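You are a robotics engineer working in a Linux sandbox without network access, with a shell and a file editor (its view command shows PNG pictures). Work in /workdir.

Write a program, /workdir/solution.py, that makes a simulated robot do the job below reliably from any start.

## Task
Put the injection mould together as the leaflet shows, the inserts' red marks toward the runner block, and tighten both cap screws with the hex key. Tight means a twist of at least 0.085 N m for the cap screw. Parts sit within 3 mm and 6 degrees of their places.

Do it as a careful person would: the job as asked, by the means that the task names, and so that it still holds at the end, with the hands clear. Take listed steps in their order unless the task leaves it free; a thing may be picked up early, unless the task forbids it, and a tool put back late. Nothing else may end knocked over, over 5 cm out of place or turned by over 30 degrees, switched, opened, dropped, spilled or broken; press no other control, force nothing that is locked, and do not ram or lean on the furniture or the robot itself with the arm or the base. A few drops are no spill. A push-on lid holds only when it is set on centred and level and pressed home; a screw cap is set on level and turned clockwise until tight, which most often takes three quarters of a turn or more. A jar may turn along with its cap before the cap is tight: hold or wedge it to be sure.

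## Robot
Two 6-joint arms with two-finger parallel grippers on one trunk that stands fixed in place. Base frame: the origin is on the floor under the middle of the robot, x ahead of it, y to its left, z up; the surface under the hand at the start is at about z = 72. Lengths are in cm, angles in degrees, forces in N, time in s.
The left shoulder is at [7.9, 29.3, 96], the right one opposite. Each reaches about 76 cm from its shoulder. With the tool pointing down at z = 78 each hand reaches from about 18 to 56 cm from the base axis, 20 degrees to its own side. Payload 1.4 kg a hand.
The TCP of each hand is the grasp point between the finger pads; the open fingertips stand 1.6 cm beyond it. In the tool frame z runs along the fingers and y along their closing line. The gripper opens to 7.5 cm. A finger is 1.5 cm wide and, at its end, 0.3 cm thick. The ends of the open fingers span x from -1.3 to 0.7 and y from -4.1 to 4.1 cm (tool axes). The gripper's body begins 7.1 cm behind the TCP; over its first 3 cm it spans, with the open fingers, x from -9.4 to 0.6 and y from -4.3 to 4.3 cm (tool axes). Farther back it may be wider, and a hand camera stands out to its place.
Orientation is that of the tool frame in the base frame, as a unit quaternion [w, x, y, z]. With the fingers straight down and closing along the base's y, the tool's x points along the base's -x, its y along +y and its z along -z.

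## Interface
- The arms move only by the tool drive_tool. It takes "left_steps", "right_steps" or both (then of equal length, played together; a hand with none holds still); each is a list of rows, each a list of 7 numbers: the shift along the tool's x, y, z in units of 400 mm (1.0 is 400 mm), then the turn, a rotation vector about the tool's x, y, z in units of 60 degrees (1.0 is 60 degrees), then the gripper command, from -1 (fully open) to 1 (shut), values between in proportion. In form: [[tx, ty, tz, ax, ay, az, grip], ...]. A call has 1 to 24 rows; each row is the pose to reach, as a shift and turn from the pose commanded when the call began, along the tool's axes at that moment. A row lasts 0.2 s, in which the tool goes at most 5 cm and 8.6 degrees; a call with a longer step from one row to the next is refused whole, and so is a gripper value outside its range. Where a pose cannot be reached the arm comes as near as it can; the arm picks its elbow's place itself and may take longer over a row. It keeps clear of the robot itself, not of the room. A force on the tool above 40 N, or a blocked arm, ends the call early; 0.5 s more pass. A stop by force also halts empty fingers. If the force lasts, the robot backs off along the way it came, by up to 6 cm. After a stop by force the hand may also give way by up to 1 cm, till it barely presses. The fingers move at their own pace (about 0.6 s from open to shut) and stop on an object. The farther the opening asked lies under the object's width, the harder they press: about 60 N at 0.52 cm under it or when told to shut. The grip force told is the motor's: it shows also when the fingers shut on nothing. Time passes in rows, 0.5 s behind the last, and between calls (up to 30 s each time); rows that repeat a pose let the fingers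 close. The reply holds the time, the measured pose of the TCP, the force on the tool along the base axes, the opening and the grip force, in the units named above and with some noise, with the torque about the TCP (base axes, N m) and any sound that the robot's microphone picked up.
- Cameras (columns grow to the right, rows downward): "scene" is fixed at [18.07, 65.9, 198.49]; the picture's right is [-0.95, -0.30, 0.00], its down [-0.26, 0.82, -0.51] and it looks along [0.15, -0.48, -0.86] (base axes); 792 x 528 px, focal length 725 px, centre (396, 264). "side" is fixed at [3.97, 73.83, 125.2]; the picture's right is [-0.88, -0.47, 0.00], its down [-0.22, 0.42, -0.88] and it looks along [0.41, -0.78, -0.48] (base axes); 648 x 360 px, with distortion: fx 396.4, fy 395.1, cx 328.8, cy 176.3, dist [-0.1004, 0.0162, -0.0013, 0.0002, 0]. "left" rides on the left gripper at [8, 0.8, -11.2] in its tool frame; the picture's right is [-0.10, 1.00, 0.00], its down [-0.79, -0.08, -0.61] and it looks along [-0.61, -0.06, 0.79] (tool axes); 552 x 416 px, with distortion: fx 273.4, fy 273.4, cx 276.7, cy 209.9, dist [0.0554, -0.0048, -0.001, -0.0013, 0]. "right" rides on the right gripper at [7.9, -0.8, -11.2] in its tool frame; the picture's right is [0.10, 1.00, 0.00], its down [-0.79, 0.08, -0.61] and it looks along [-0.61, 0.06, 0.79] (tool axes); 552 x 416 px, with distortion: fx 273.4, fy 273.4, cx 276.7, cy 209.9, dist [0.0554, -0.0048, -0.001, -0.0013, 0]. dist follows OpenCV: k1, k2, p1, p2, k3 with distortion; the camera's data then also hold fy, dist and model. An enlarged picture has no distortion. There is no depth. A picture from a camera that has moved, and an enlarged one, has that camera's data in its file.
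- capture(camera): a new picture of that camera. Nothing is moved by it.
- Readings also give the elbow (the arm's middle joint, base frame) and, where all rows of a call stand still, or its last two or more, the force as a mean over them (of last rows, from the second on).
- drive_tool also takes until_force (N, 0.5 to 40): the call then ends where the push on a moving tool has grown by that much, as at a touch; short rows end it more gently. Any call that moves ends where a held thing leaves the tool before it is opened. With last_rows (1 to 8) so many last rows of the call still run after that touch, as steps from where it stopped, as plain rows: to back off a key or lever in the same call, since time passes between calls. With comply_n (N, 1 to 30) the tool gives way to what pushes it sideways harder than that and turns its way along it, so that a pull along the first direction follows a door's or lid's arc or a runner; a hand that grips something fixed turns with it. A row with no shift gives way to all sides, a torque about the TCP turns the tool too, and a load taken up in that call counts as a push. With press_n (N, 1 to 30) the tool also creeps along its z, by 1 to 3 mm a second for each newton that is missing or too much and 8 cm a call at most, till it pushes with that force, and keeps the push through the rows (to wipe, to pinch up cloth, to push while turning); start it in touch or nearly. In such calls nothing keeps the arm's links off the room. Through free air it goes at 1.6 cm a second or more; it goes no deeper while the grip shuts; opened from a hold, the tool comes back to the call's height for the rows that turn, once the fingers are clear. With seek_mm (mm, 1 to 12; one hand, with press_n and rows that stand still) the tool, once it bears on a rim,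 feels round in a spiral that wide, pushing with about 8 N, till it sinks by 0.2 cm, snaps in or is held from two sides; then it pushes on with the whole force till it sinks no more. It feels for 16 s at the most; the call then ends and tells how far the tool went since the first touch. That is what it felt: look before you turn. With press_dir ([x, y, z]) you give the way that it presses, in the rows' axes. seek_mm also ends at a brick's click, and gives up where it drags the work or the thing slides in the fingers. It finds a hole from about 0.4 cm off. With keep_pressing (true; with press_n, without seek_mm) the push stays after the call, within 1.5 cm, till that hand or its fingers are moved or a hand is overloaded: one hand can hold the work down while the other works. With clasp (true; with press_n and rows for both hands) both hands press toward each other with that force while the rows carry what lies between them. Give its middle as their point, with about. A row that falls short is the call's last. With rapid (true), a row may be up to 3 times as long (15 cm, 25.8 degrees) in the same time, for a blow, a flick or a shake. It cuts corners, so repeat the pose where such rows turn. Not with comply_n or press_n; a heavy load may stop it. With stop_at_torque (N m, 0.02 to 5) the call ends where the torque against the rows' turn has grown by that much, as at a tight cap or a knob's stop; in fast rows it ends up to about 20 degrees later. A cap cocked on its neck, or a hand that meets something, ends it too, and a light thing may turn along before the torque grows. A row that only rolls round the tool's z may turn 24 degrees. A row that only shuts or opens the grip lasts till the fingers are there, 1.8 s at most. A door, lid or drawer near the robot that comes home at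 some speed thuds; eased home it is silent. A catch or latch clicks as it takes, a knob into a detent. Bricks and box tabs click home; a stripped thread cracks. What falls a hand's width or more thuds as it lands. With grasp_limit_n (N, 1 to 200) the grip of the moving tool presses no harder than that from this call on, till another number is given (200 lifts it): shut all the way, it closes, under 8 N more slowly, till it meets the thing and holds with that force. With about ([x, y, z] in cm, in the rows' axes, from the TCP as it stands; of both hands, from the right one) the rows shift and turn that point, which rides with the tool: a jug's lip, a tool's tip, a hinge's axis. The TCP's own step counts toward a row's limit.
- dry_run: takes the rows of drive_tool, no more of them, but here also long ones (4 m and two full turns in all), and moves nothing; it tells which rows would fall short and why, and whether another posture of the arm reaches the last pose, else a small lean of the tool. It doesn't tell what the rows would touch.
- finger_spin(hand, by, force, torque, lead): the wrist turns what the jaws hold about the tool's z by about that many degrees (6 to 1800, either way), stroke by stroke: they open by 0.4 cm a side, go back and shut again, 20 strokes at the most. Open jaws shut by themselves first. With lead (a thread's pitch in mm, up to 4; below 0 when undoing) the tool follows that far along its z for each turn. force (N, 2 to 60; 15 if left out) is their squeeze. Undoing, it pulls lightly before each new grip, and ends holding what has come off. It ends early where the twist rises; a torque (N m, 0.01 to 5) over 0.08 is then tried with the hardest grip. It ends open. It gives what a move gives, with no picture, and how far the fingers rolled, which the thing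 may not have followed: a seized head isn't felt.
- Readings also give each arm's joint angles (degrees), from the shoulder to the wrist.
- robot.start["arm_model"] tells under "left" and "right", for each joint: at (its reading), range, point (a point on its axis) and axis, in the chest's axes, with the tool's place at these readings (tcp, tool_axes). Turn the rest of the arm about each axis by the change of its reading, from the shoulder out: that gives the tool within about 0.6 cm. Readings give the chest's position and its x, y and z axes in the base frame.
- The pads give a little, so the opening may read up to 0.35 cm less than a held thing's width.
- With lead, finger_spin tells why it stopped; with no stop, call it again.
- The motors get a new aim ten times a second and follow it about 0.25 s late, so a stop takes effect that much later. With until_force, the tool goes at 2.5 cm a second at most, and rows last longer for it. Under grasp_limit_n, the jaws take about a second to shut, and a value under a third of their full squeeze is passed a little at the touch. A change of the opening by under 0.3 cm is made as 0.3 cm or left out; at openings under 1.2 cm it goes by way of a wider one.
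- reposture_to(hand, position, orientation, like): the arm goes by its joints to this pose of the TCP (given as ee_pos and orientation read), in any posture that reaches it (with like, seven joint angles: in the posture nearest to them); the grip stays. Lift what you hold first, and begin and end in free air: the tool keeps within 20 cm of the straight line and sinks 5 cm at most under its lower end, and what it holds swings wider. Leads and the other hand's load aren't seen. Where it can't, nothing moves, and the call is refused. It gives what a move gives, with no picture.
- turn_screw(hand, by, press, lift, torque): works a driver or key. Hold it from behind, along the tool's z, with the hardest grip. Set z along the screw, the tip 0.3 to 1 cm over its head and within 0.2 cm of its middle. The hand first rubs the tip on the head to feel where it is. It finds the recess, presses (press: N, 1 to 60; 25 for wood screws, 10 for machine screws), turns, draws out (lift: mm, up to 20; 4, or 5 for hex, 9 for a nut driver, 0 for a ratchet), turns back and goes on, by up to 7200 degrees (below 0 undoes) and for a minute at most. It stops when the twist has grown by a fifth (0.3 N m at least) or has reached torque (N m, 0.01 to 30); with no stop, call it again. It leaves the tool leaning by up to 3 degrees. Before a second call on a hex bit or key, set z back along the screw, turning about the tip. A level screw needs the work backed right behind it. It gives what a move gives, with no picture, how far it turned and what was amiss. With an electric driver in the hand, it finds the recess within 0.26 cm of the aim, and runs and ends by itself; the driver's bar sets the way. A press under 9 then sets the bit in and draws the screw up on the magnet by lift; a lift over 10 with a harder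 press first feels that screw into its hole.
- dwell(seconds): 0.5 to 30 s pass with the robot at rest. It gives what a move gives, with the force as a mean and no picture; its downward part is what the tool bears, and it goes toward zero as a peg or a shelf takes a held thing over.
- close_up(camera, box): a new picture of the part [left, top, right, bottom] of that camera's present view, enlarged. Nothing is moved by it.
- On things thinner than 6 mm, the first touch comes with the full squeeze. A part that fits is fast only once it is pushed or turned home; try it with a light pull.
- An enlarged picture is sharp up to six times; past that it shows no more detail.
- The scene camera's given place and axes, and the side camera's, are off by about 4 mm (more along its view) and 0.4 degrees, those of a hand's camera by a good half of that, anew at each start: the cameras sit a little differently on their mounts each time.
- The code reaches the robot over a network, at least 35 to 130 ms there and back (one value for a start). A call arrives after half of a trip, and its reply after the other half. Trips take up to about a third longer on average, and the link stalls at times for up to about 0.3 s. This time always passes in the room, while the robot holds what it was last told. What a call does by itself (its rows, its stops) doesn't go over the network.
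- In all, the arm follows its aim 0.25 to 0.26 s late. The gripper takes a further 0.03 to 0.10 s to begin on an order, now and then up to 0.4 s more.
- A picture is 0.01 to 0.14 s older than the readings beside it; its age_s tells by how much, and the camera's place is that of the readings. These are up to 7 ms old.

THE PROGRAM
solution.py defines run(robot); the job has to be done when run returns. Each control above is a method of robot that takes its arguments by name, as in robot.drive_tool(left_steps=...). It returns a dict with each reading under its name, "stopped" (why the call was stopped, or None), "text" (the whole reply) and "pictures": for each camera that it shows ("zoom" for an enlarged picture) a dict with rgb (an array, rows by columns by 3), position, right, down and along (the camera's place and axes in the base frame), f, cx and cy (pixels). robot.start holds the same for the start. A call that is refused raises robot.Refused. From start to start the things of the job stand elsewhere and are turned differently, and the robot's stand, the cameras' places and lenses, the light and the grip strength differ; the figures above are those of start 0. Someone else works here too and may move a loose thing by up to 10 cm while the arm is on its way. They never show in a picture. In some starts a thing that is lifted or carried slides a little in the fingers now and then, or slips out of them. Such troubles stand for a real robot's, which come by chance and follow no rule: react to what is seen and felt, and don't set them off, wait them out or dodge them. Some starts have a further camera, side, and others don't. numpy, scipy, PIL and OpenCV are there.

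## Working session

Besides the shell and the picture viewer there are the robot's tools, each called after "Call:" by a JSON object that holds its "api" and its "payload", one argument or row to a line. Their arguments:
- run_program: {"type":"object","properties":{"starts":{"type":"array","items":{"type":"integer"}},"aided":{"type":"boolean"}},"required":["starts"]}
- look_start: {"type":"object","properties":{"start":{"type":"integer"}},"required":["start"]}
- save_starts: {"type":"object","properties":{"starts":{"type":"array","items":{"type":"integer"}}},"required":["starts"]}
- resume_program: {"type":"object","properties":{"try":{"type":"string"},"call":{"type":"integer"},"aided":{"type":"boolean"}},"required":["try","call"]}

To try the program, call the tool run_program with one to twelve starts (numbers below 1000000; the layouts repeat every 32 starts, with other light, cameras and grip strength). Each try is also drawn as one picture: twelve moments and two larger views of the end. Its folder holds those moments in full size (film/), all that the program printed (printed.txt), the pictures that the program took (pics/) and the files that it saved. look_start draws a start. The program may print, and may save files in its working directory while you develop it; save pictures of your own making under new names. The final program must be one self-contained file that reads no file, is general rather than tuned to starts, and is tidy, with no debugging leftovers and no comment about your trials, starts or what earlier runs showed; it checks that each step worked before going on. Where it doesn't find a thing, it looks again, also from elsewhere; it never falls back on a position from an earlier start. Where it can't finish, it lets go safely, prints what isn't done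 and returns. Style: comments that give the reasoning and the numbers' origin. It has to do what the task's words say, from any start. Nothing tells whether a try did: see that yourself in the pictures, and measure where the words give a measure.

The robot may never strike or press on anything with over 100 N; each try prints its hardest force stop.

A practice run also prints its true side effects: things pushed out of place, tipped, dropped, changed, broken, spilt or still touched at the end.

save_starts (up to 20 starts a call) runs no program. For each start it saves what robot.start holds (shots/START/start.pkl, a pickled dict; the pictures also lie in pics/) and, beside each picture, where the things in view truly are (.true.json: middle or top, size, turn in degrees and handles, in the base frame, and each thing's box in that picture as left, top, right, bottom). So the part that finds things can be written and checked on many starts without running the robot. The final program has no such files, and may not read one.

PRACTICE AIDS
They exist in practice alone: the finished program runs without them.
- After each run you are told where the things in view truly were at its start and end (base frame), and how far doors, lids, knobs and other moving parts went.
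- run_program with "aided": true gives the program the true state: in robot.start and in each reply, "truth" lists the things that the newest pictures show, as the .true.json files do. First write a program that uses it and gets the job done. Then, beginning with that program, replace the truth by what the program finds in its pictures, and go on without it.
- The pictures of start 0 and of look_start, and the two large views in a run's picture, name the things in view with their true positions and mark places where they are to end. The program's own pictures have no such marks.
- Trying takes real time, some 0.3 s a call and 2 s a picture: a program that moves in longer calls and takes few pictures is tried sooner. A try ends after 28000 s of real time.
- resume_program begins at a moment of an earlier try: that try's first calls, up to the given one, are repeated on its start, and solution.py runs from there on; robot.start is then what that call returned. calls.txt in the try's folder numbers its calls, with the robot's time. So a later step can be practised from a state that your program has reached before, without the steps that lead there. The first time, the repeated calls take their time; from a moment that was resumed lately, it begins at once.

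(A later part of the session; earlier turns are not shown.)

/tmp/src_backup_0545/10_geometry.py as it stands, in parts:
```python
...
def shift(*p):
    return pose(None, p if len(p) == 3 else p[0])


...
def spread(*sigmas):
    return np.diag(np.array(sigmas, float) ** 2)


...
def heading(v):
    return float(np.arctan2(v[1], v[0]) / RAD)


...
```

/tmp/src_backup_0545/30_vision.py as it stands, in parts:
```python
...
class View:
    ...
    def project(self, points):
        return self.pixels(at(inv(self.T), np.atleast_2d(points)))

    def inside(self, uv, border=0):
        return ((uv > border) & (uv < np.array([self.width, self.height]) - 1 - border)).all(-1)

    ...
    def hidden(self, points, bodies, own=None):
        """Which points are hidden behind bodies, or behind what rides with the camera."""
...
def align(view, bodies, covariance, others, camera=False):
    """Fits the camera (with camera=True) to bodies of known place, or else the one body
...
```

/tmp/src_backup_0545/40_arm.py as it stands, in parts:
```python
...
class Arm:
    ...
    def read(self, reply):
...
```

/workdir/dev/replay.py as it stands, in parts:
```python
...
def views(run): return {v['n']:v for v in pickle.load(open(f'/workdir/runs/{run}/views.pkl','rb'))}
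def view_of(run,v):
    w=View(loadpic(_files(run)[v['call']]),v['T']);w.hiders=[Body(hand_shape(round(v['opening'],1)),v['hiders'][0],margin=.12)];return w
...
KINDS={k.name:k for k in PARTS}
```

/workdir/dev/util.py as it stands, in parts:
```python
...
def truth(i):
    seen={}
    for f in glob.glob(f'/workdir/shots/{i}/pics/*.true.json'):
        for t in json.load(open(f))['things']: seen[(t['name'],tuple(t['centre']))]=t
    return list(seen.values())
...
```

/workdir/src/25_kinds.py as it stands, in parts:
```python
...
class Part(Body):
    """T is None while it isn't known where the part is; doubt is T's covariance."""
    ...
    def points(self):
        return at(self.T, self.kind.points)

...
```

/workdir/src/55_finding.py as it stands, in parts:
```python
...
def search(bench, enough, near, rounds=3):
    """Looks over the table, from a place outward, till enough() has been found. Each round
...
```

```bash
cd /workdir; cat src/55_finding.py
```

```text
# ---------------------------------------------------------------- finding the station and the parts

TABLE_AREA = ((-19.5, 24.0), (-56.0, 54.0))     # where a loose part can be, in front of the leaflet
DIRECTIONS = 8


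class Evidence:
    """For each pixel and each direction, how much speaks for an edge there that nothing known explains."""

    def __init__(self, view, level, outlined=(), covered=()):
        self.view, self.level = view, level
        angles = np.arange(DIRECTIONS) * np.pi / DIRECTIONS
        across = (edge_response(view, level) @ np.float32([np.cos(angles), np.sin(angles)])) ** 2
        known = np.zeros(across.shape[:2], np.uint8)
        for body in outlined:
            for u, v in self.pixels(Outline(view, body, [], most=3000).uv):
                cv2.circle(known, (int(u), int(v)), 3, 1, -1)
        for body, T in [(b, b.T) for b in covered] + [(b, view.T @ b.T) for b in view.hiders]:
            for solid in body.shape.solids:
                if at(inv(view.T) @ T, solid.corners)[:, 2].min() > 1:
                    hull = cv2.convexHull(self.pixels(view.project(at(T, solid.corners))))
                    cv2.polylines(cv2.fillConvexPoly(known, hull, 1), [hull], True, 1, 7)
        across[known > 0] = 0
        self.across = cv2.dilate(across, np.ones((3, 3)))
        # An edge of a shape gains where the picture has one, and loses where the picture is plain.
        gain = np.where(known[..., None] > 0, -0.1, self.across - 0.35).transpose(2, 0, 1)
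        self.border = 60
        self.gain = np.pad(gain, ((0, 0), (self.border,) * 2, (self.border,) * 2), constant_values=-0.1).astype(np.float32)

    def pixels(self, uv):
        return np.round((uv + 0.5) / self.level - 0.5).astype(np.int32)

    def has_corners(self, points, reach):
        """Whether edges of two directions lie within reach (cm) of each point: a shadow's or a table's edge has one."""
        found = []
        for point, (u, v) in zip(points, self.pixels(self.view.project(points))):
            n = int(reach * self.view.scale(point) / self.level)
            best = self.across[max(v - n, 0):v + n + 1, max(u - n, 0):u + n + 1].max((0, 1), initial=0)
            found.append(np.minimum(best, np.roll(best, DIRECTIONS // 2)).max() > 0.42)
        return np.array(found, bool)

    def scores(self, shape, poses, reach):
        """How well a shape fits at each pose, shifted across the view by up to reach (cm); and those shifted poses."""
        view, eye, middle = self.view, self.view.T[:3, 3], poses[:, :3, 3].mean(0)
        eyes = np.einsum("hji,hj->hi", poses[:, :3, :3], eye - poses[:, :3, 3])
        edges = np.array([visible_edges(shape, tuple(e)) for e in np.round(6 * unit(eyes)).tolist()])
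        local = inv(view.T) @ poses
        begin, end = (view.pixels((p @ local[:, :3, :3].transpose(0, 2, 1) + local[:, None, :3, 3]).reshape(-1, 3))
                      for p in (edges[..., :3], edges[..., :3] + edges[..., 3:]))
        along, scale = end - begin, view.scale(middle)
        direction = np.round(np.arctan2(-along[:, 0], along[:, 1]) / np.pi * DIRECTIONS).astype(int) % DIRECTIONS
        n = min(int(reach * scale / self.level / 2) + 1, self.border // 4)
        _, rows, columns = self.gain.shape
        u, v = np.clip(self.pixels(begin) + self.border, 2 * n, (columns - 1 - 2 * n, rows - 1 - 2 * n)).T
        shifts = 2 * np.array(list(itertools.product(range(-n, n + 1), repeat=2)))
        index = ((direction * rows + v) * columns + u).astype(np.int32)[:, None] + (shifts @ (1, columns)).astype(np.int32)
        length = (np.linalg.norm(along, axis=1) / scale).astype(np.float32).reshape(len(poses), 1, -1)
        total = (length @ self.gain.take(index).reshape(len(poses), -1, len(shifts)))[:, 0]
        moved = poses.copy()
        moved[:, :3, 3] = view.on_level(view.project(middle) + self.level * shifts, middle[2])[total.argmax(1)] - middle + poses[:, :3, 3]
        return total.max(1), moved


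@functools.lru_cache(None)
def visible_edges(shape, toward):
    """Sixty-four pieces (beginning, extent) of the edges that a shape shows to a far eye."""
    eye = 30 * unit(toward)
    edges = shape.seen_from(eye)
    edges = edges[::max(1, len(edges) // 400)] * np.r_[np.ones(10), max(1, len(edges) // 400)]
    for solid in shape.solids:
        edges = edges[~solid.hides(edges[:, :3], eye, -0.04)]
    way = np.cumsum(edges[:, 10])
    picked = edges[np.searchsorted(way, (np.arange(64) + 0.5) / 64 * way[-1])]
    return np.c_[picked[:, :3], picked[:, 3:6] * way[-1] / 64]


def find_station(bench):
    """Looks for the bolster with the right hand's camera, and takes the station's frame from it."""
    arm = bench.arms[1]
    for y, lean in ((-16, 15), (-8, 22), (-26, 8)):
        bench.travel(arm, joints_for(arm.side, pose(rot(-lean * Y) @ DOWN, (33, y, 97))))
        view = arm.picture()
        evidence, found = Evidence(view, 2), []
        grid = np.array([(x, y, 0) for x in range(-15, 16, 3) for y in range(-24, 25, 3)], float)
        for spot in grid[view.inside(view.project(grid), 20)]:
            poses = np.array([pose(rot(yaw * Z), spot) for yaw in range(-24, 25, 3)])
            scores, poses = evidence.scores(bench.bolster.shape, poses, 1.8)
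            found.append((scores.max(), poses[scores.argmax()]))
        for _, T in sorted(found, key=lambda f: -f[0])[:3]:
            view.T = inv(T) @ arm.camera()
            good, share, information = align(view, bench.fixtures, spread(0.7, 0.7, 1, 2, 2, 2), [], camera=True)
            if good > 150 and share > 0.65:
                # How much of the turn is the station's and how much the arm's error is left to the filter.
                arm.base = shift(view.T[:3, 3] - arm.camera()[:3, 3]) @ arm.base
                arm.correct(view.T, information, *arm.camera_doubt())
                bench.arms[0].base = arm.base
                return
    raise Setback("the bolster is nowhere to be seen")


def support(bench, points):
    """The height of what lies under each point: the table, the mat, or the top of what is fixed on it."""
    level = np.full(len(points), TABLE)
    for body in bench.fixtures + [p for p in bench.parts if p.fitted and not p.kind.round]:
        for solid in body.shape.solids:
            corners = at(body.T, solid.corners)
            over = ((points[:, :2] > corners[:, :2].min(0)) & (points[:, :2] < corners[:, :2].max(0))).all(1)
            level[over] = np.maximum(level[over], corners[:, 2].max())
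    return level


def way_off_mat(point, reach):
    """The direction across the mat's edge, if that is within reach of the point."""
    beyond = np.array([MAT_X[0] - point[0], point[0] - MAT_X[1], MAT_Y[0] - point[1], point[1] - MAT_Y[1]])
    return (-X, X, -Y, Y)[beyond.argmax()] if abs(beyond.max()) < reach else None


def ways_to_lie(part, spot):
    """A part across the mat's edge is tilted, a pin there maybe against it. Only one that was lost can have fallen."""
    kind = part.kind
    lies, outward = np.r_[kind.lies, kind.fallen[:None if part.lost else 0]], way_off_mat(spot, min(kind.radius, 6) + 1)
    if outward is None:
        return lies
    tilts = (0, 4, 8, 13) if kind is PLATE else (-16, 0, 9, 18, 30) if kind.radius < 2 else (0, 9, 18)
    return np.concatenate([turn(tilt * np.cross(Z, outward)) @ lies for tilt in tilts])


def best_unlike(kind, scores, poses, count):
    """The best-scored poses, no two of them turned alike."""
    found = []
    for _ in range(count):
        best = scores.argmax()
        found.append((scores[best], kind, poses[best]))
        alike = np.einsum("hij,sij->hs", poses[:, :3, :3], (poses[best] @ kind.turns)[:, :3, :3]).max(1) > 2.92
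        scores = np.where(alike, -np.inf, scores)
    return found


def guesses(evidence, parts, spot, reach, count=1):
    """The likeliest (score, kind, pose) of a part that is seen against this spot of the ground."""
    eye, found = evidence.view.T[:3, 3], []
    for kind, part in parts.items():
        poses = ways_to_lie(part, spot)
        middles = poses[:, :3, :3] @ kind.middle
        poses[:, :3, 3] = spot + np.outer(middles[:, 2] + poses[:, 2, 3], (eye - spot) / (eye - spot)[2]) - middles
        found += best_unlike(kind, *evidence.scores(kind.shape, poses, reach), count)
    return sorted(found, key=lambda f: -f[0])


def resting_doubt(part, sideways, turned, upward=0.05):
    """How unsure a lying part's pose is: it stays on what it rests on, and that is level except at the mat's edge."""
    tilted = 0.8 if way_off_mat(part.middle(), part.kind.radius) is None and not part.has_fallen() else max(0.8, turned / 1.5)
    return carried(spread(sideways, sideways, upward, tilted, tilted, turned), inv(part.T) @ shift(part.middle()))


def settle(bench, part, way):
    """Moves a part that was seen along a line till it rests on something. Where all
    under it is level, it can only lie in one of its kind's ways, and is set so."""
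    kind = part.kind
    for _ in range(3):
        skin = at(part.T, kind.skin)
        level = support(bench, skin)
        part.T = shift(way / way[2] * (level - skin[:, 2]).max()) @ part.T
        up = kind.ups[(kind.ups @ part.T[2, :3]).argmax()]
        if kind.round:      # it may have rolled by any angle
            up = np.r_[unit(part.T[2, :2]) * norm(up[:2]), up[2]]
        if np.ptp(level) < 0.1 and angle_between(up, part.T[2, :3]) < 9 and not (kind.round and part.has_fallen()):
            part.T = part.T @ turn_about(kind.middle, swing(up, part.T[2, :3]))


def colours(view, points):
    return view.sample(view.project(points)[None])[0] + 5


def has_its_colours(view, part):
    """Copper and brass are warm; pins, screws and key nearly black, and so is the ring unless it mirrors the light.
    Steel is grey, though its sides may mirror the mat's green."""
    inside = np.concatenate([s.centre + k * (s.corners - s.centre) for s in part.shape.solids for k in (0.2, 0.5, 0.8)])
    red, green, blue = colours(view, at(part.T, inside)).T
    warm = np.median(red / blue) > 1.35
    if warm or part.kind in (BRASS, RUNNER):
        return warm and part.kind in (BRASS, RUNNER)
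    dark = np.median(red + green + blue) < 2.1 * np.median(view.rgb[::8, ::8])
    grey = (green < 0.57 * (red + blue)).mean() > 0.25 or part.shape.polished
    return dark if part.kind in (CORE, SCREW, KEY) else grey or dark and part.kind is RING


def marks_agree(view, part):
    """Whether an insert's red marks show where its pose has them, and nowhere if it has them turned away."""
    if part.kind is not INSERT:
        return True
    marks = at(part.T, [(-1.9, y, 2.42) for y in (-1.3, -1, -0.7, 0.7, 1, 1.3)])
    facing = unit(view.T[:3, 3] - marks.mean(0)) @ part.T[:3, 2]
    if facing < 0:
        red, green, _ = colours(view, at(part.T, list(itertools.product(*[np.linspace(-2, 2, 21)] * 2, np.linspace(0.1, 2.3, 8))))).T
        return (red > 1.4 * green).mean() < 0.002
    marks = marks[view.inside(view.project(marks)) & ~view.hidden(marks, [])]
    return facing < 0.3 or len(marks) < 3 or np.median(colours(view, marks) @ (1, -1.1, 0)) > 0


def certainty(bench, view, part):
    """The share of a fitted part's edges that the picture shows, lessened if one of its sides is
    wanting (a long straight edge would pass for a block) or if much of it is out of sight."""
    outline, points = view.outlines[0], part.points()
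    sides = [outline.good[facing].mean() for way in circle(1.0, n=8)[:, :2]
             for facing in [outline.normal @ way > 0.6] if facing.sum() > 5]
    shown = (view.inside(view.project(points)) & ~view.hidden(points, bench.fixtures[1:] + bench.lying_about(part))).mean()
    likely = has_its_colours(view, part) and marks_agree(view, part) and (part.kind is not INSERT or part.T[2, 2] > 0.8 or part.lost)
    return likely * min(part.match, min(sides, default=0) + 0.35, shown + 0.3)


def sought(bench):
    """For each kind, a missing part that may lie loose."""
    return {p.kind: p for p in sorted(bench.missing(), key=lambda p: p.lost) if p.lost or not p.kind.homes}


def identify(bench, arm, points, least):
    """Settles in an enlarged picture which missing part lies about these points, and how.
    Tells whether something was seen there that is worth another look."""
    missing = sought(bench)
    for _ in range(2):
        view = arm.picture(points, 1.5)
        eye, middle = view.T[:3, 3], (points.min(0) + points.max(0)) / 2
        spot = view.on_level(view.project(middle), points[:, 2].min())[0]
        evidence = Evidence(view, max(1.0, view.scale(middle) / 15), bench.fixtures, bench.lying_about())
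        fits = []
        for score, kind, T in guesses(evidence, missing, spot, 1.0, 8):
            part = missing[kind]
            part.T = T
            if score > 0 and len(fits) < 8 and has_its_colours(view, part) and bench.track(view, part, resting_doubt(part, 0.15, 4, 0.15)):
                settle(bench, part, eye - middle)
                if bench.track(view, part, resting_doubt(part, 0.05, 2)):
                    fits.append(((part.match - 0.6 - 0.06 * part.has_fallen()) * part.length, certainty(bench, view, part), part, part.T))
            part.T = None
        if not fits:
            return False
        _, sure, part, T = max(fits, key=lambda f: (f[1] > least, f[0]))
        points = at(T, part.kind.points)
        if view.inside(view.project(points)).all():
            break
    if sure > least:
        part.T, part.only_view = T, None
        settle(bench, part, eye - middle)
        if way_off_mat(part.middle(), part.kind.radius + 0.7) is not None or part.lost:
            part.only_view = view
    return 0.4 < sure <= least


def in_plain_view(view, points, bodies=()):
    uv = view.project(points)
    near = np.linalg.norm(points - view.T[:3, 3], axis=1) < 42
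    return near & view.inside(uv, 14) & (uv[:, 1] < 0.55 * view.height) & ~view.hidden(points, list(bodies))


def detect(bench, arm, view, least):
    """Finds what missing parts this picture shows: in their racks first, then lying loose. Returns the doubtful places."""
    for part in bench.missing():
        for T in part.kind.homes:
            points = at(T, part.kind.points)
            if in_plain_view(view, points).mean() > 0.9 and all(norm(p.middle() - at(T, part.kind.middle)) > 1 for p in bench.lying_about()):
                part.T, near = T, arm.picture(points)
                if bench.track(near, part, spread(0.15, 0.15, 0.05, 1, 1, 1)) and part.match > least - 0.15 and has_its_colours(near, part):
                    break
                part.T = None
    missing = sought(bench)
    evidence = Evidence(view, 1, bench.fixtures, bench.lying_about() + [bench.leaflet])
    spots = table_grid(bench, 2.0)
    spots = spots[in_plain_view(view, spots) & ((spots[:, 2] <= 0) | any(p.lost for p in bench.missing()))]
    found = [g for spot in spots[evidence.has_corners(spots, 1.8)] for g in guesses(evidence, missing, spot, 1.1)]
    tried, doubtful = [], []
    for score, kind, T in sorted(found, key=lambda f: -f[0]):
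        middle = at(T, kind.middle)
        if score < 0.6 or len(tried) > 9:
            break
        taken = any(min(s.clearance(at(inv(p.T), middle)) for s in p.shape.solids) < 0.8 for p in bench.lying_about())
        if (not taken and all(norm(middle - other) > 2 for other in tried)
                and any(p.kind is kind for p in bench.missing()) and has_its_colours(view, Part(kind, T))):
            tried.append(middle)
            if identify(bench, arm, at(T, kind.points), least):
                doubtful.append(middle)
    return doubtful


def table_grid(bench, step):
    grid = np.array([(x, y, 0) for x in np.arange(*TABLE_AREA[0], step) for y in np.arange(*TABLE_AREA[1], step)])
    grid[:, 2] = support(bench, grid)
    return grid


def look_toward(bench, spot, variety, arms, unlike=None):
    """Takes a camera to where it has the spot 26 cm off and clear of the fingers, if possible with
    nothing in between and from another side than the eye `unlike`. Returns its arm, or None."""
    options, around = [], {arm: Surroundings(bench, arm, alone=True) for arm in arms}
    screens = Crowd([(s, b.T) for b in bench.fixtures[1:] + bench.lying_about() for s in b.shape.solids
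                     if s.clearance(at(inv(b.T), spot)) > 0.3])
    for arm in arms:
        sight = at(arm.mount, 26 * unit([0, -0.42, 1]))
        poses = np.array([pose(R, spot - R @ sight) for R in
                          (rot(yaw * Z) @ rot(-lean * Y) @ DOWN for yaw in range(-120, 121, 15) for lean in (-12, 0, 12, 24, 36))])
        costs = pose_costs(arm, poses) + variety * bench.chance.random(len(poses)) + np.abs(arm.joints(poses) - arm.q).max(1) / 150
        ways = unit((poses @ arm.mount)[:, :3, 3] - spot)
        costs += 6 * np.any([screens.clearance(spot + far * ways) < 0.1 for far in np.arange(0.5, 6, 0.5)], 0)
        if unlike is not None:
            costs += 60 * np.maximum(ways @ unit(unlike - spot) - 0.6, 0) ** 2
        options += [(cost, arm, T) for cost, T in zip(costs, poses) if cost < NEVER and T[2, 3] > 9]
    free = ((arm, T) for _, arm, T in sorted(options, key=lambda o: o[0]) if min(around[arm].room(arm.joints(T), arm.opening)) > 3)
    for arm, T in itertools.islice(free, 3):
        try:
            bench.go(arm, T)
            return arm
        except Setback as setback:
            print(setback)
    return None


def second_look(bench, part):
    """One picture doesn't tell whether a part is on the mat, beside it or tilted over its edge.
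    A second one from another side does. If that shows no such part, it counts as lost."""
    kind, first, middle = part.kind, part.only_view, part.middle()
    sight = unit(middle - first.T[:3, 3])
    points = np.r_[part.points() + sight, part.points() - sight]
    for count in range(3):
        arm = look_toward(bench, middle, 2.5 * count, bench.arms, first.T[:3, 3])
        if arm is None or not bench.look(arm).located:
            continue
        views, others = [first, arm.picture(points)], bench.lying_about(part)
        evidence = [Evidence(v, max(1.0, v.scale(middle) / 15), bench.fixtures, others) for v in views]
        turned = ways_to_lie(part, middle)
        turned[:, :3, 3] = middle - turned[:, :3, :3] @ kind.middle
        layers = [shift(depth * sight) @ turned for depth in np.arange(-1.2, 1.3, 0.3)]
        scores = np.concatenate([sum(e.scores(kind.shape, poses, 0.2)[0] for e in evidence) for poses in layers])
        fits = []
        for _, _, T in best_unlike(kind, scores, np.concatenate(layers), 6):
            part.T = T
            fit(views, [part], part, T, np.linalg.inv(resting_doubt(part, 0.3, 9, 0.3)), bench.fixtures + others, 14)
            T, sure, worth = part.T, [], 0
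            for view in views:      # each camera's place is a little off, so each picture is judged by itself
                seen = bench.track(view, part, spread(0.05, 0.05, 0.05, 0.3, 0.3, 0.3))
                sure.append(certainty(bench, view, part) if seen else 0)
                part.T, worth = T, worth + (part.match - 0.5 - 0.06 * part.has_fallen()) * part.length
            if min(sure) > 0.6:
                fits.append((worth, T))
        if fits:
            part.T, part.only_view = max(fits, key=lambda f: f[0])[1], None
            seen = part.T
            settle(bench, part, Z)
            if part.T[2, 3] > seen[2, 3] + 0.2:      # it doesn't rest on the mat's edge but leans against it
                part.T = seen
            return
    part.T, part.only_view, part.lost = None, None, True


def search(bench, enough, near, rounds=3):
    """Looks over the table, from a place outward, till enough() has been found. Each round
    looks from other sides, and is a little less particular."""
    def settled(last=False):
        if enough() or last:
            for part in bench.lying_about():
                if part.only_view is not None:
                    second_look(bench, part)
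        return enough()
    cells = table_grid(bench, 3.0)
    neighbours = np.linalg.norm(cells[:, None] - cells, axis=2) < 9
    for count in range(rounds):
        unseen, doubtful, second_looks = np.ones(len(cells), bool), [], 0
        while (doubtful or unseen.any()) and not settled():
            again = bool(doubtful)
            if again:
                spot, second_looks = doubtful.pop(), second_looks + 1
            else:
                worth = (neighbours @ unseen.astype(float)) * unseen * np.exp(-np.linalg.norm(cells - near, axis=1) / 20)
                spot = cells[worth.argmax()]
            unseen &= np.linalg.norm(cells - spot, axis=1) > 5
            arm = look_toward(bench, spot, 2.5 * (count + again), bench.arms)
            if arm is not None:
                view = bench.look(arm)
                doubtful += detect(bench, arm, view, 0.76 - 0.06 * count)
                doubtful = [d for k, d in enumerate(doubtful) if second_looks < 8 and all(norm(d - e) > 4 for e in doubtful[:k])
                            and not (again and norm(d - spot) < 4) and all(norm(d - p.middle()) > 2.5 for p in bench.lying_about())]
                unseen &= ~in_plain_view(view, cells + 0.5 * Z, bench.fixtures[1:] + bench.lying_about())
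        for part in bench.missing():
            part.lost = True
    return settled(last=True)
```

```bash
cd /workdir; cat dev/rec.py; cat dev/replay.py; cat dev/rep.sh; cat dev/build.py; cat dev/sh.py; cat dev/ed.py
```

```text
# dev: helpers for experiments on the robot
from lib import *
import lib,os,types
def truth_origin(robot):
    b=[t for t in robot.start['truth'] if t['name']=='brass sprue pin'][0]['centre'];return np.array([b[0]-2,b[1]-25.1,72.8])
from t_plan import truth_parts,KINDS
_log=open('log.txt','w',buffering=1) if '/runs/' in os.getcwd() else sys.stdout
def log(*a): print(*a,file=_log)
EVENTS=[];SEEN=set()
def _print(*a):
    if a and isinstance(a[0],Exception) and not isinstance(a[0],Setback): a=(crash(),)
    log('PRINT',*a);EVENTS.append(' '.join(map(str,a)))
lib.print=_print
class Counted:
    """robot proxy: counts calls"""
    def __init__(s,robot,n=0): s.r=robot;s.n=n;s.start=robot.start;s.Refused=robot.Refused;s.time=0;s.most=1e9
    def __getattr__(s,name):
        f=getattr(s.r,name)
        def g(**k):
            assert s.n<s.most,'call limit'
            r=f(**k);s.n+=1;s.time=r.get('time',s.time);s.last=r
            if r.get('stopped'): log('    STOP',name,r['stopped'])
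            odd=[l for l in r.get('text','').split('\n') if l and not l.startswith(('time','left_','right_','chest')) and 'of its own' not in l]
            odd=[l for l in odd if l[:25] not in SEEN or any(w in l.lower() for w in('crack','thud','click','hear','sound'))]
            for l in odd: SEEN.add(l[:25]);log('    TEXT',s.n,l[:200])
            return r
        return g
_n=[0];VIEWS=[];MOVES=[]
def snap(view,tag,extra=(),**meta):
    os.makedirs('dbg',exist_ok=True);_n[0]+=1
    im=draw(view,list(getattr(view,'outlines',[]))+list(extra));cv2.putText(im,f'{_n[0]} {tag}',(4,im.shape[0]-6),0,.45,(0,255,0),1,cv2.LINE_AA)
    cv2.imwrite(f'dbg/{_n[0]:04d}_{tag.split()[0]}.jpg',im)
    if meta: VIEWS.append(dict(n=_n[0],T=view.T,call=getattr(view,'call',None),hiders=[h.T for h in view.hiders],**meta))
def _patch():
    look,track,jerk,follow,picture=Bench.look,Bench.track,Arm.jerk,Arm.follow,Arm.picture
    def picture2(arm,*a,**k):
        v=picture(arm,*a,**k);v.call=arm.robot.n;v.opening=arm.opening;v.arm=arm.name;return v
    def look2(b,arm,*a,**k):
        p=arm.tool()@shift(0,0,2);v=look(b,arm,*a,**k);v.look_outlines=getattr(v,'outlines',[]);v.outlines=[]
        n=sum(len(o.uv) for o in v.look_outlines);g=sum(o.good.sum() for o in v.look_outlines if hasattr(o,'good'))
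        if not a: snap(v,f'look {v.located}',v.look_outlines,kind=None,ok=v.located,opening=arm.opening)
        log(f'  look {"" if a else "#%d"%_n[0]} {arm.name} t={b.robot.time} ok={v.located} {g}/{n}',twist(inv(p)@arm.tool()@shift(0,0,2)))
        return v
    def track2(b,view,part,doubt,*a,**k):
        T=part.T;ok=track(b,view,part,doubt,*a,**k);d=twist(inv(T)@part.T)
        snap(view,f'track {part.kind.name} {ok} {part.match:.2f}',getattr(view,'look_outlines',[]),kind=part.kind.name,P=part.T,ok=ok,match=part.match,opening=getattr(view,'opening',0),held=any(a.held is part for a in b.arms))
        log(f'  track #{_n[0]} {part.kind.name} {ok} {part.match:.2f}/{part.seen}',d);return ok
    def jerk2(a,change):
        q=a.q;jerk(a,change);log('    jerk',change[-3:],'->',a.q-q)
    def follow2(a,path,**k):
        q=a.q;ff=np.sign(np.array(list(path))[-1]-q)*a.friction();r=follow(a,path,**k);path=np.array(list(path));t=a.tool(path[-1])
        MOVES.append((a.name,a.held.kind.name if a.held else None,q,path,a.q,0,ff-a.sag(a.q)))
        log('    follow',len(path),path[-1]-q,'err',a.q-path[-1],'tip',(a.tool()[:3,3]-t[:3,3]));return r
    Bench.look,Bench.track,Arm.jerk,Arm.follow,Arm.picture=look2,track2,jerk2,follow2,picture2
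_patch()
def finish():
    pickle.dump(MOVES,open('moves.pkl','wb'));pickle.dump(VIEWS,open('views.pkl','wb'))
def aided_bench(robot):
    O=truth_origin(robot);b=Bench(Counted(robot))
    for a in b.arms: a.base=shift(-O)
    b.parts=truth_parts(robot.start['truth'],O)
    for p in b.parts:
        if p.kind is BRASS: p.T=shift(2,25.1,.4)
        if p.kind is PILLAR: p.T=shift(*min(PILLAR_RACK_HOLES,key=lambda h:abs(h[1]-p.T[1,3])),.4)
        if p.kind is BUSH: p.T=shift(-7.5,-30.5,1.17)
    for a in b.arms: b.park(a)
    for a in b.arms: log('mount',b.measure_mount(a),twist(a.mount));b.look(a)
    b.O=O;return b,O
def checkpoint(b,name):
    """state without robot, kinds by name"""
    arms=[{k:(b.parts.index(v) if k=='held' and v is not None else v) for k,v in a.__dict__.items() if k!='robot'} for a in b.arms]
    parts=[{**{k:v for k,v in p.__dict__.items() if k not in('shape','kind','only_view')},'kind':p.kind.name} for p in b.parts]
    pickle.dump(dict(arms=arms,parts=parts,n=b.robot.n,O=getattr(b,'O',None)),open(f'cp_{name}.pkl','wb'));log('CHECKPOINT',name,'call',b.robot.n)
def restore(robot,run,name):
    d=pickle.load(open(f'/workdir/runs/{run}/cp_{name}.pkl','rb'));c=Counted(robot,d['n']);c.start=start(0);b=Bench(c);b.O=d['O']
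    kinds={k.name:k for k in lib.__dict__.values() if isinstance(k,Kind)}
    b.parts=[]
    for p in d['parts']:
        q=Part(kinds[p.pop('kind')]);q.__dict__.update(p);b.parts.append(q)
    for a,s in zip(b.arms,d['arms']):
        a.__dict__.update(s)
        if a.held is not None: a.held=b.parts[a.held]
        if '/runs/' in os.getcwd():
            q=a.q;a.read(robot.start);assert np.abs(a.q-q).max()<3,('replay differs',a.q-q)
    c.time=robot.start['time']
    return b
def trace(*names):
    for n in names:
        def w(fn,n):
            def g(*a,**k):
                log('>',n,*[x.kind.name for x in a if isinstance(x,Part)]);r=fn(*a,**k)
                arm=[x for x in a if isinstance(x,Arm)]
                if arm and arm[0].held is not None: T=arm[0].tool()@arm[0].grasp;log('<',n,T[:3,3],rotvec(swing(Z,T[:3,2]))[:2],round(heading(T[:3,0]),1),arm[0].reply[arm[0].name+'_force'],'t',arm[0].reply['time'])
                return r
            return g
        f=w(getattr(lib,n),n);setattr(lib,n,f);globals()[n]=f
_cert=lib.certainty
def _cert2(b,v,p):
    c=_cert(b,v,p);log(f'    certainty {p.kind.name} {c:.2f} match {p.match:.2f}',p.middle());return c
lib.certainty=_cert2
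def compare(b,i):
    """found parts against the saved truth of this layout"""
    O=origin(i%32)+[0,0,72.8];out=[]
    for p in b.lying_about():
        tr=[t for t in truth(i%32) if t['name']==p.kind.name and 'centre' in t]
        if not tr or p.kind is KEY: continue
        t=min(tr,key=lambda t:norm(np.array(t['centre'])-O-p.middle()));d=p.middle()-(np.array(t['centre'])-O);tilt=angle_between(Z,p.T[:3,2])
        if p.kind.round and p.kind not in(SCREW,BUSH,RING): tilt=min(tilt,180-tilt);t['tilt']=min(t['tilt'],180-t['tilt'])
        yaw=wrap(heading(p.T[:3,0])-t['yaw']) if p.kind is INSERT else 0
        log('PART',p.kind.name,p.middle(),d,round(tilt),t['tilt'],round(yaw))
        if norm(d)>.6 or abs(tilt-t['tilt'])>8 or abs(yaw)>8: out.append(f"{p.kind.name} off {d} tilt {tilt:.0f}/{t['tilt']} yaw {yaw:.0f}")
    return out
def start_number():
    return int(os.getcwd().split('start')[-1].split('_')[0])
def crash():
    import traceback;t=traceback.format_exc();log(t);return 'CRASH '+' | '.join(l.strip() for l in t.splitlines()[-4:] if '^^' not in l)
def limit(b,n): b.robot.most=b.robot.n+n

def dev_run(robot,run=None,name=None,stop=None,most=4500):
    """the whole job with logs and checkpoints, or its rest from a checkpoint"""
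    b=restore(robot,run,name) if run else Bench(Counted(robot));limit(b,most);out=''
    if 'truth' in robot.start and not run: b.O=truth_origin(robot)
    def wrapped(k,step):
        def f():
            log('=== STEP',k,step[0],'t',b.robot.time,'call',b.robot.n,'cpu',round(time.process_time()));step[1]()
            if k==0: EVENTS.extend(compare(b,start_number()))
            checkpoint(b,str(k))
        return step[0],f,step[2]
    steps=[wrapped(k,s) for k,s in enumerate(work_plan(b))][int(name)+1 if run else 0:stop]
    try: work_through(b,steps)
    except Exception: out=crash()
    finally: finish();log('END t',b.robot.time,'cpu',time.process_time());print(out,[e[:70] for e in EVENTS[:8]+EVENTS[8:][-2:]],len(EVENTS))
_pm=lib.plan_moves
def _pm2(b,p,*a):
    m=_pm(b,p,*a);log('PLAN',p.kind.name,p.middle(),None if m is None else [(x.arm.name,p.kind.grasps.index(x.grasp),round(angle_between(-Z,(x.begin@x.approach)[:3,2])),x.opening,x.end[:3,3],'skew' if not np.allclose(x.approach,x.grasp.G) else '') for x in m]);return m
lib.plan_moves=_pm2
def _tr(r): return [(t['centre'],t['yaw']) for t in r.get('truth',[]) if t['name']=='cap screw']
_kt,_li=lib.key_thickness,lib.look_into
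def _kt2(b,a):
    w=_kt(b,a);T=a.held.T;log('KEY',round(heading(T[:3,0]),1),T[:3,3],'open',a.opening,'w %.3f'%w,(a.aim-a.q)[3:],_tr(b.robot.last));return w
def _li2(b,a,s,t):
    f=_li(b,a,s,t);log('FLATS',s.T[:3,3],f,_tr(b.robot.last));return f
lib.key_thickness,lib.look_into=_kt2,_li2
from lib import *
from util import loadpic
import functools
@functools.lru_cache(None)
def _files(run):
    calls=[int(l.split()[0]) for l in open(f'/workdir/runs/{run}/calls.txt') if 'capture' in l or 'close_up' in l]
    fs=sorted([f for f in glob.glob(f'/workdir/runs/{run}/pics/*.png') if '/000_' not in f],key=lambda f:int(f.split('/')[-1].split('_')[0]))
    return dict(zip(calls,fs))
def views(run): return {v['n']:v for v in pickle.load(open(f'/workdir/runs/{run}/views.pkl','rb'))}
def view_of(run,v):
    w=View(loadpic(_files(run)[v['call']]),v['T']);w.hiders=[Body(hand_shape(round(v['opening'],1)),v['hiders'][0],margin=.12)];return w
fix=[Body(s(),np.eye(4)) for s in (mat_shape,racks_shape,bolster_shape)];fix[0].margin=-.15
KINDS={k.name:k for k in PARTS}
#!/bin/bash
# summary of a batch: rep.sh 040
for d in /workdir/runs/$1_start*; do echo "## ${d##*start} $(grep -E '^END' $d/log.txt | cut -c1-22) calls $(wc -l < $d/calls.txt) survey $(grep -m1 'STEP 1 ' $d/log.txt | awk '{print $(NF-4)}')"; grep -E "^(=== STEP|PRINT|    STOP|    TEXT.*(heard|leant|reach))" $d/log.txt | awk '/^===/{s=$3;next} {sub(/^PRINT /,""); sub(/^ +/,""); print "   ["s"] " substr($0,1,90)}' | uniq -c | sed 's/^ *1 /  /;s/^ *\([0-9]\+\) /  \1x/' | head -${2:-12}; done
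import glob
parts=[open(f).read().strip('\n') for f in sorted(glob.glob('/workdir/src/*.py'))]
open('/workdir/solution.py','w').write('\n\n\n'.join(parts)+'\n')
import sys,glob,cv2
from util import sheet
ims=[]
for a in sys.argv[1:]:
    if '_' in a: d=a;continue
    x,_,y=a.partition('-')
    for i in range(int(x),int(y or x)+1): ims+=[cv2.imread(f) for f in glob.glob(f'/workdir/runs/{d}/dbg/{i:04d}_*.jpg')]
sheet(ims,3 if len(ims)>4 else 2,scale=1 if len(ims)<=6 else .85)
def sub(path,a,b,count=1):
    path='/workdir/'+path;s=open(path).read();assert a in s,(path,a);open(path,'w').write(s.replace(a,b,count))
def between(path,a,b,new):
    """replace from the start of a up to (not including) b; b=None: to the end"""
    path='/workdir/'+path;s=open(path).read();i=s.index(a);j=len(s) if b is None else s.index(b,i+1);open(path,'w').write(s[:i]+new+s[j:])
```

```bash
cd /workdir; for s in 0 4 6 8 10 11 12; do echo "## $s"; awk '/=== STEP 13/{f=1} /=== STEP 14/{f=0} f' runs/041_start$s/log.txt | grep -E "^  (track|look)|^<" | tail -5 | cut -c1-170; done
```

```text
## 0
  track #685 mould plate True 0.93/203 [-0.   -0.06 -0.02  0.29  0.09 -0.06]
< seat [-0.12  0.05  3.98] [-0.15  0.35] 0.0 [3.3, 2.1, 7.6] t 1030.6
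  look #686 right t=1035.0 ok=True 255/256 [ 0.03 -0.01  0.02 -0.21  0.01  0.02]
  look  right t=1035.0 ok=True 136/136 [-0.   -0.    0.01  0.   -0.03 -0.  ]
  track #687 mould plate True 0.85/225 [-0.09 -0.    0.02 -0.16 -0.32 -0.01]
## 4
  track #899 mould plate True 0.92/206 [ 0.    0.02 -0.    0.21 -0.08  0.  ]
< seat [-0.12 -0.01  3.98] [-0.13  0.2 ] -0.0 [0.4, 1.4, 4.8] t 946.1
  look #900 right t=949.8 ok=True 251/255 [-0.03  0.05 -0.02 -0.12  0.11 -0.13]
  look  right t=949.8 ok=True 130/132 [-0.02  0.    0.02  0.   -0.03 -0.  ]
  track #901 mould plate True 0.81/228 [-0.1  -0.04  0.04 -0.22 -0.26 -0.1 ]
## 6
  track #808 mould plate True 0.92/208 [-0.   -0.01  0.04  0.18  0.06  0.16]
< seat [-0.13  0.01  3.98] [ 0.11 -0.06] -0.0 [1.6, 1.4, 5.7] t 1111.5
  look #809 right t=1115.9 ok=True 217/235 [ 0.    0.02  0.04 -0.2   0.12  0.02]
  look  right t=1115.9 ok=True 104/123 [ 0.01 -0.    0.01  0.   -0.    0.01]
  track #810 mould plate True 0.93/216 [-0.11  0.03  0.04 -0.02 -0.34 -0.03]
## 8
  track #850 mould plate True 0.92/207 [ 0.    0.03  0.03  0.19 -0.13 -0.05]
< seat [-0.13  0.    3.95] [-0.21  0.14] -0.0 [0.8, 0.1, 3.2] t 1101.4
  look #851 right t=1105.5 ok=True 259/259 [ 0.05 -0.02  0.01 -0.23  0.07  0.16]
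  look  right t=1105.5 ok=True 138/138 [-0.   -0.    0.01  0.   -0.03  0.  ]
  track #852 mould plate True 0.85/230 [-0.1   0.04  0.04 -0.29 -0.4   0.01]
## 10
  track #1104 mould plate True 0.95/216 [ 0.    0.   -0.01  0.59 -0.11  0.13]
< seat [-0.12 -0.06  3.99] [0.1  0.13] -0.1 [3.0, 1.1, 6.6] t 973.4
  look #1105 right t=977.5 ok=True 233/238 [ 0.04 -0.04  0.03 -0.    0.09  0.12]
  look  right t=977.5 ok=True 127/131 [ 0.01 -0.    0.01  0.   -0.   -0.01]
  track #1106 mould plate True 0.94/218 [-0.11 -0.02  0.    0.   -0.25 -0.04]
## 11
  track #944 mould plate True 0.93/200 [ 0.    0.   -0.01  0.38 -0.01 -0.07]
< seat [-0.13 -0.11  3.96] [-0.13  0.3 ] -0.0 [1.7, 0.6, 5.1] t 1026.1
  look #945 right t=1031.0 ok=True 248/249 [ 0.03 -0.    0.   -0.14  0.05  0.19]
  look  right t=1031.0 ok=True 129/129 [-0.01 -0.    0.01  0.   -0.02  0.01]
  track #946 mould plate True 0.85/221 [-0.1   0.01  0.03 -0.3  -0.42 -0.03]
## 12
  track #512 mould plate True 0.91/192 [ 0.   -0.03 -0.01  0.04  0.07  0.18]
< seat [-0.13  0.03  3.98] [-0.17  0.67] 0.0 [1.7, 0.4, 6.5] t 855.3
  look #513 right t=859.9 ok=True 254/259 [-0.01  0.01  0.01  0.07  0.04 -0.11]
  look  right t=859.9 ok=True 127/134 [-0.02 -0.    0.01 -0.   -0.03 -0.  ]
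  track #514 mould plate True 0.82/216 [-0.1   0.03  0.08 -0.44 -0.46  0.02]
```

```bash
cd /workdir; ls runs/041_start0 | head -30; grep -iE "plate|pillar|bolster|bush|ring" runs/041_start0/*.txt 2>/dev/null | grep -v log.txt | head -20; ./p dev/sh.py 041_start0 685-687 041_start10 1104-1106
```

```text
calls.txt
cp_0.pkl
cp_1.pkl
cp_10.pkl
cp_11.pkl
cp_12.pkl
cp_13.pkl
cp_14.pkl
cp_15.pkl
cp_16.pkl
cp_17.pkl
cp_18.pkl
cp_19.pkl
cp_2.pkl
cp_20.pkl
cp_21.pkl
cp_3.pkl
cp_4.pkl
cp_5.pkl
cp_6.pkl
cp_7.pkl
cp_8.pkl
cp_9.pkl
dbg
film
film.png
log.txt
moves.pkl
pics
printed.txt
runs/041_start0/printed.txt: ['cap screw off [-30.99   8.79  -0.31] tilt 70/85 yaw 0', "the cap screw isn't where it was", "the cap screw isn't in its place", "the fingers didn't close on the locating ring", 'The mould is together, and both cap screws are tight.'] 5
```

View /tmp/a.png

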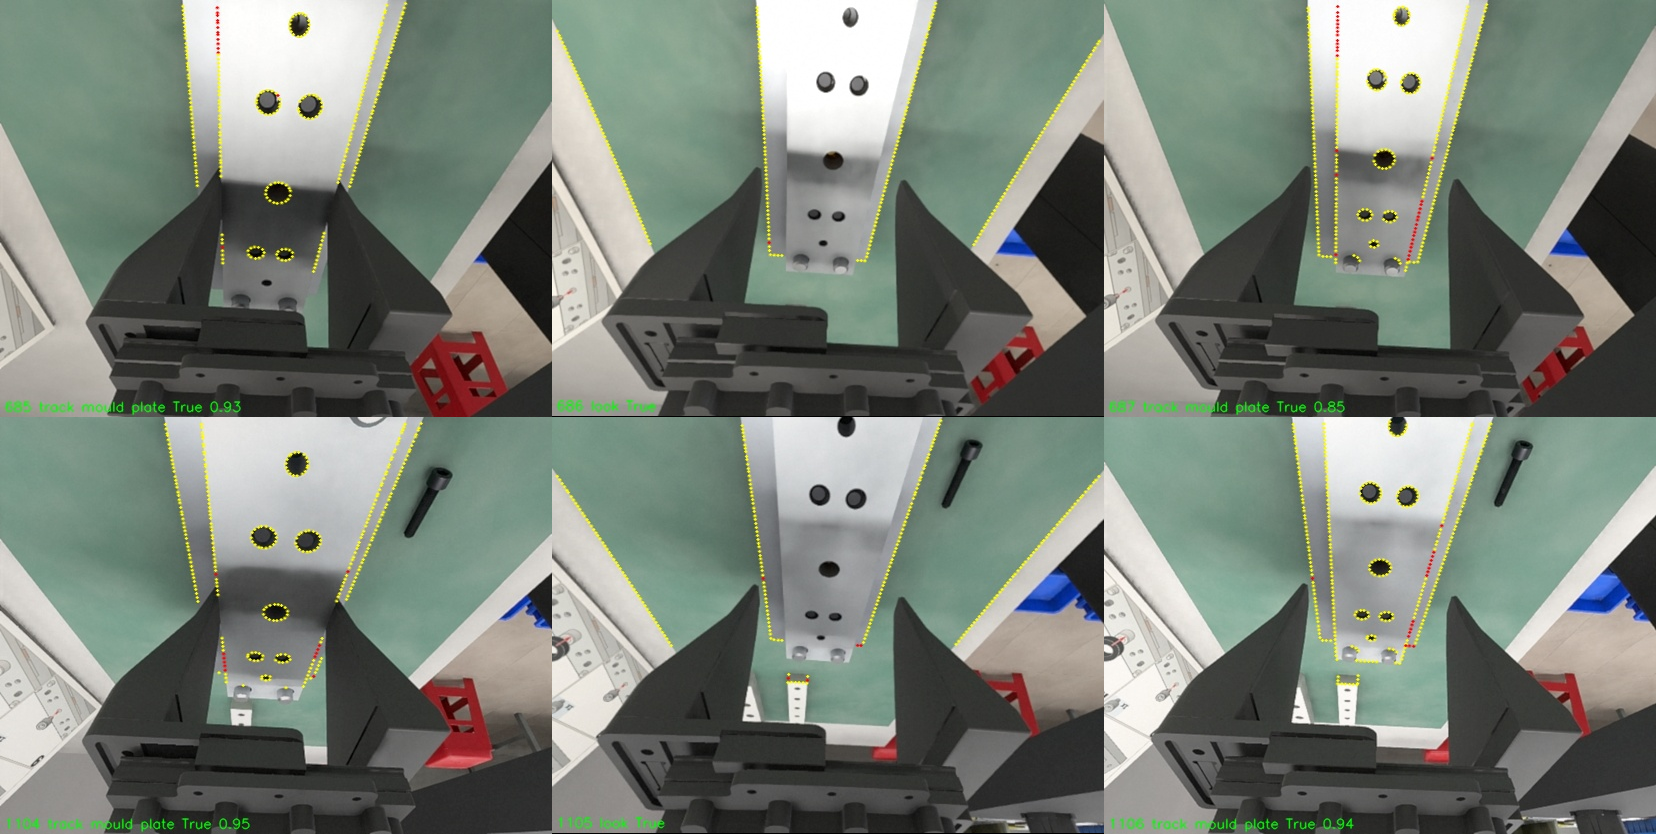

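```bash
cd /workdir; cat dev/lib.py | head -60; ./p - <<'E'
from replay import *
import rec
for run in ['041_start6','041_start0']:
    d=pickle.load(open(f'/workdir/runs/{run}/cp_18.pkl','rb'))
    for p in d['parts']: 
        if p['fitted']: print(p['kind'],p['T'][:3,3].round(2),round(heading(p['T'][:3,0]),1),end=' | ')
    print()
print([t for t in truth(0) if 'plate' in t['name'] or 'bolster' in t['name']])
E
```

```text
# dev: load the source parts as one module
import glob,sys,pickle,json,time
sys.path.insert(0,'/workdir/dev')
for _f in sorted(glob.glob('/workdir/src/*.py')):
    exec(compile(open(_f).read(),_f,'exec'),globals())
from util import sheet,plot,origin,truth,start
np.set_printoptions(precision=2,suppress=True,linewidth=170)
def draw(view,outlines=None,k=1,gamma=0.8):
    im=(255*(view.rgb[:,:,::-1]/255.)**gamma).astype(np.uint8).copy()
    if k!=1: im=cv2.resize(im,None,fx=k,fy=k,interpolation=cv2.INTER_CUBIC)
    for o in (outlines if outlines is not None else getattr(view,'outlines',[])):
        if o.body.T is not None: o.locate()
        good=getattr(o,'good',np.ones(len(o.uv),bool))
        for p,g in zip(o.uv,good): cv2.circle(im,tuple(np.round(((p+.5)*k-.5)*16).astype(int)),14,(0,255,255) if g else (0,0,255),-1,cv2.LINE_AA,4)
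    return im
def rectify(view,T,z,x,y,res=60):
    xs=np.arange(x[0],x[1],1/res);ys=np.arange(y[0],y[1],1/res)
    P=np.stack(np.meshgrid(xs,ys),-1).reshape(-1,2);P=np.c_[P,np.full(len(P),z)]
    uv=view.project(at(T,P)).reshape(len(ys),len(xs),2).astype(np.float32)
    im=cv2.remap(view.rgb[:,:,::-1].copy(),uv[...,0],uv[...,1],cv2.INTER_CUBIC)
    for a in range(int(np.ceil(x[0])),int(x[1])+1):
        for b in range(int(np.ceil(y[0])),int(y[1])+1):
            p=(int(round((a-x[0])*res)),int(round((b-y[0])*res)));cv2.drawMarker(im,p,(0,0,255) if a and b else (255,0,0),cv2.MARKER_CROSS,5)
    return im
brass sprue pin [-0.04  0.01  0.5 ] -0.0 | runner block [ 0.   -0.02  1.6 ] 90.1 | cavity insert [-0.02 -3.62  1.6 ] -89.9 | cavity insert [-0.02  3.6   1.6 ] 90.2 | core pin [ 0.86 -4.34  2.6 ] 0.0 | core pin [0.84 4.31 2.6 ] 0.0 | core pin [-0.85  4.32  2.6 ] 0.0 | core pin [-0.85 -4.3   2.6 ] -0.0 | guide pillar [ 1.6  -9.01  0.6 ] -0.0 | guide pillar [1.6  9.02 0.6 ] 0.0 | guide pillar [-1.6 -9.   0.6] -0.0 | guide pillar [-1.61  9.01  0.6 ] 0.0 | mould plate [-0.11  0.03  4.  ] -0.0 | cap screw [ 0.01 -6.94  2.3 ] 0.0 | cap screw [-0.01  6.98  2.31] 0.0 | sprue bush [-0.04  0.02  4.  ] -0.0 | locating ring [-0.15 -0.05  5.4 ] 0.0 | 
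brass sprue pin [-0.05 -0.01  0.5 ] -0.0 | runner block [-0.01 -0.02  1.6 ] 90.1 | cavity insert [-0.02 -3.61  1.6 ] -90.2 | cavity insert [-0.02  3.59  1.6 ] 90.2 | core pin [-0.86  4.32  2.6 ] -0.0 | core pin [0.84 4.31 2.6 ] 0.0 | core pin [ 0.85 -4.32  2.6 ] -0.0 | core pin [-0.85 -4.32  2.6 ] -0.0 | guide pillar [ 1.6  -9.04  0.6 ] -0.0 | guide pillar [1.62 8.98 0.6 ] -0.0 | guide pillar [-1.62 -9.01  0.6 ] -0.0 | guide pillar [-1.62  9.03  0.6 ] 0.0 | mould plate [-0.09 -0.    4.  ] -0.0 | cap screw [ 0.02 -6.95  2.3 ] 0.0 | cap screw [0.   7.04 2.3 ] 0.0 | sprue bush [-0.04 -0.02  4.  ] -0.0 | locating ring [-0.13 -0.1   5.4 ] -0.0 | 
[{'name': 'mould plate', 'centre': [52.6, -28.0, 73.5], 'size': [21.0, 5.6, 1.4], 'yaw': 85.0, 'tilt': 0, 'foot_top_z': [72.8, 74.2], 'box': [-9, 204, 91, 237]}]
```

```bash
cd /workdir; cat > /tmp/an1.py <<'E'
from replay import *
import re
run=sys.argv[1]
V=views(run)
txt=open(f'/workdir/runs/{run}/log.txt').read()
n0=int(re.search(r'#(\d+)',txt.split('=== STEP 14')[1]).group(1))
d=pickle.load(open(f'/workdir/runs/{run}/cp_13.pkl','rb'))
parts=[]
for p in d['parts']:
    if p['fitted']:
        q=Part(KINDS[p['kind']],p['T']);parts.append(q)
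plate=[p for p in parts if p.kind is PLATE][0];P0=shift(0,0,4)
for n,v in V.items():
    if n<n0 or v['kind'] is not None or not v['ok']: continue
    w=view_of(run,v)
    plate.T=P0
    pts=plate.points()
    if (w.inside(w.project(pts))&~w.hidden(pts,[])).mean()<0.6: continue
    T0=w.T
    good,share,H=align(w,fix,spread(.15,.15,.15,.3,.3,.3),parts,camera=True)
    g2,s2,H2=align(w,[plate],spread(.15,.15,.15,.05,.05,.3),fix+[p for p in parts if p is not plate])
    print(n,'cam',w.T[:3,3].round(1),'moved',(w.T[:3,3]-T0[:3,3]),int(good),round(share,2),'plate',plate.T[:3,3],int(g2),round(s2,2))
E
./p /tmp/an1.py 041_start6 | head -40
```

```text
945 cam [-3.1  4.3 25.6] moved [-0.01 -0.07  0.05] 417 0.97 plate [-0.09 -0.11  3.98] 141 0.88
957 cam [-3.5  4.2 24.4] moved [ 0.06  0.07 -0.02] 408 0.97 plate [-0.07  0.1   4.01] 189 0.97
959 cam [  5.4 -13.2  21.4] moved [0.05 0.04 0.02] 292 0.93 plate [-0.09  0.09  4.12] 153 0.71
963 cam [  5.4 -12.9  21.1] moved [0.07 0.05 0.01] 274 0.91 plate [-0.08  0.1   4.  ] 163 0.73
987 cam [  5.4 -12.8  21.1] moved [0.04 0.06 0.01] 278 0.94 plate [-0.06  0.14  4.16] 174 0.78
993 cam [ 6.8  2.4 21.4] moved [ 0.07  0.06 -0.  ] 270 0.99 plate [-0.04  0.07  4.05] 269 0.87
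995 cam [  5.5 -12.7  21. ] moved [ 0.03  0.   -0.03] 263 0.91 plate [0.01 0.09 3.99] 191 0.79
1005 cam [-6.7 -4.5 22.3] moved [ 0.15  0.02 -0.04] 266 0.89 plate [-0.    0.09  3.96] 292 0.85
1010 cam [-6.1 -5.  22.7] moved [ 0.18 -0.22  0.09] 281 0.91 plate [-0.03 -0.13  4.05] 312 0.94
1047 cam [ -7.4 -10.5  20.9] moved [ 0.13 -0.   -0.  ] 234 0.93 plate [-0.03  0.07  3.98] 239 0.79
1056 cam [  4.3 -22.   12.1] moved [0.21 0.01 0.02] 209 0.89 plate [-0.01  0.05  4.02] 167 0.83
1107 cam [-8.  -5.8 20.9] moved [ 0.04  0.   -0.02] 244 0.92 plate [-0.02  0.03  3.9 ] 257 0.73
1116 cam [  4.2 -22.   12. ] moved [0.2  0.02 0.01] 197 0.86 plate [-0.01  0.04  4.01] 158 0.81
1146 cam [-5.9 -1.5 21.1] moved [0.19 0.12 0.15] 300 0.93 plate [-0.    0.18  3.99] 240 0.85
1155 cam [  4.1 -22.   12. ] moved [0.21 0.01 0.01] 194 0.85 plate [-0.    0.04  4.02] 156 0.8
1186 cam [  1.7 -22.6  12.3] moved [0.23 0.01 0.04] 181 0.85 plate [-0.    0.04  4.04] 136 0.83
1247 cam [-8.   6.  21.3] moved [ 0.11  0.01 -0.02] 292 0.93 plate [0.04 0.14 3.97] 313 0.86
```

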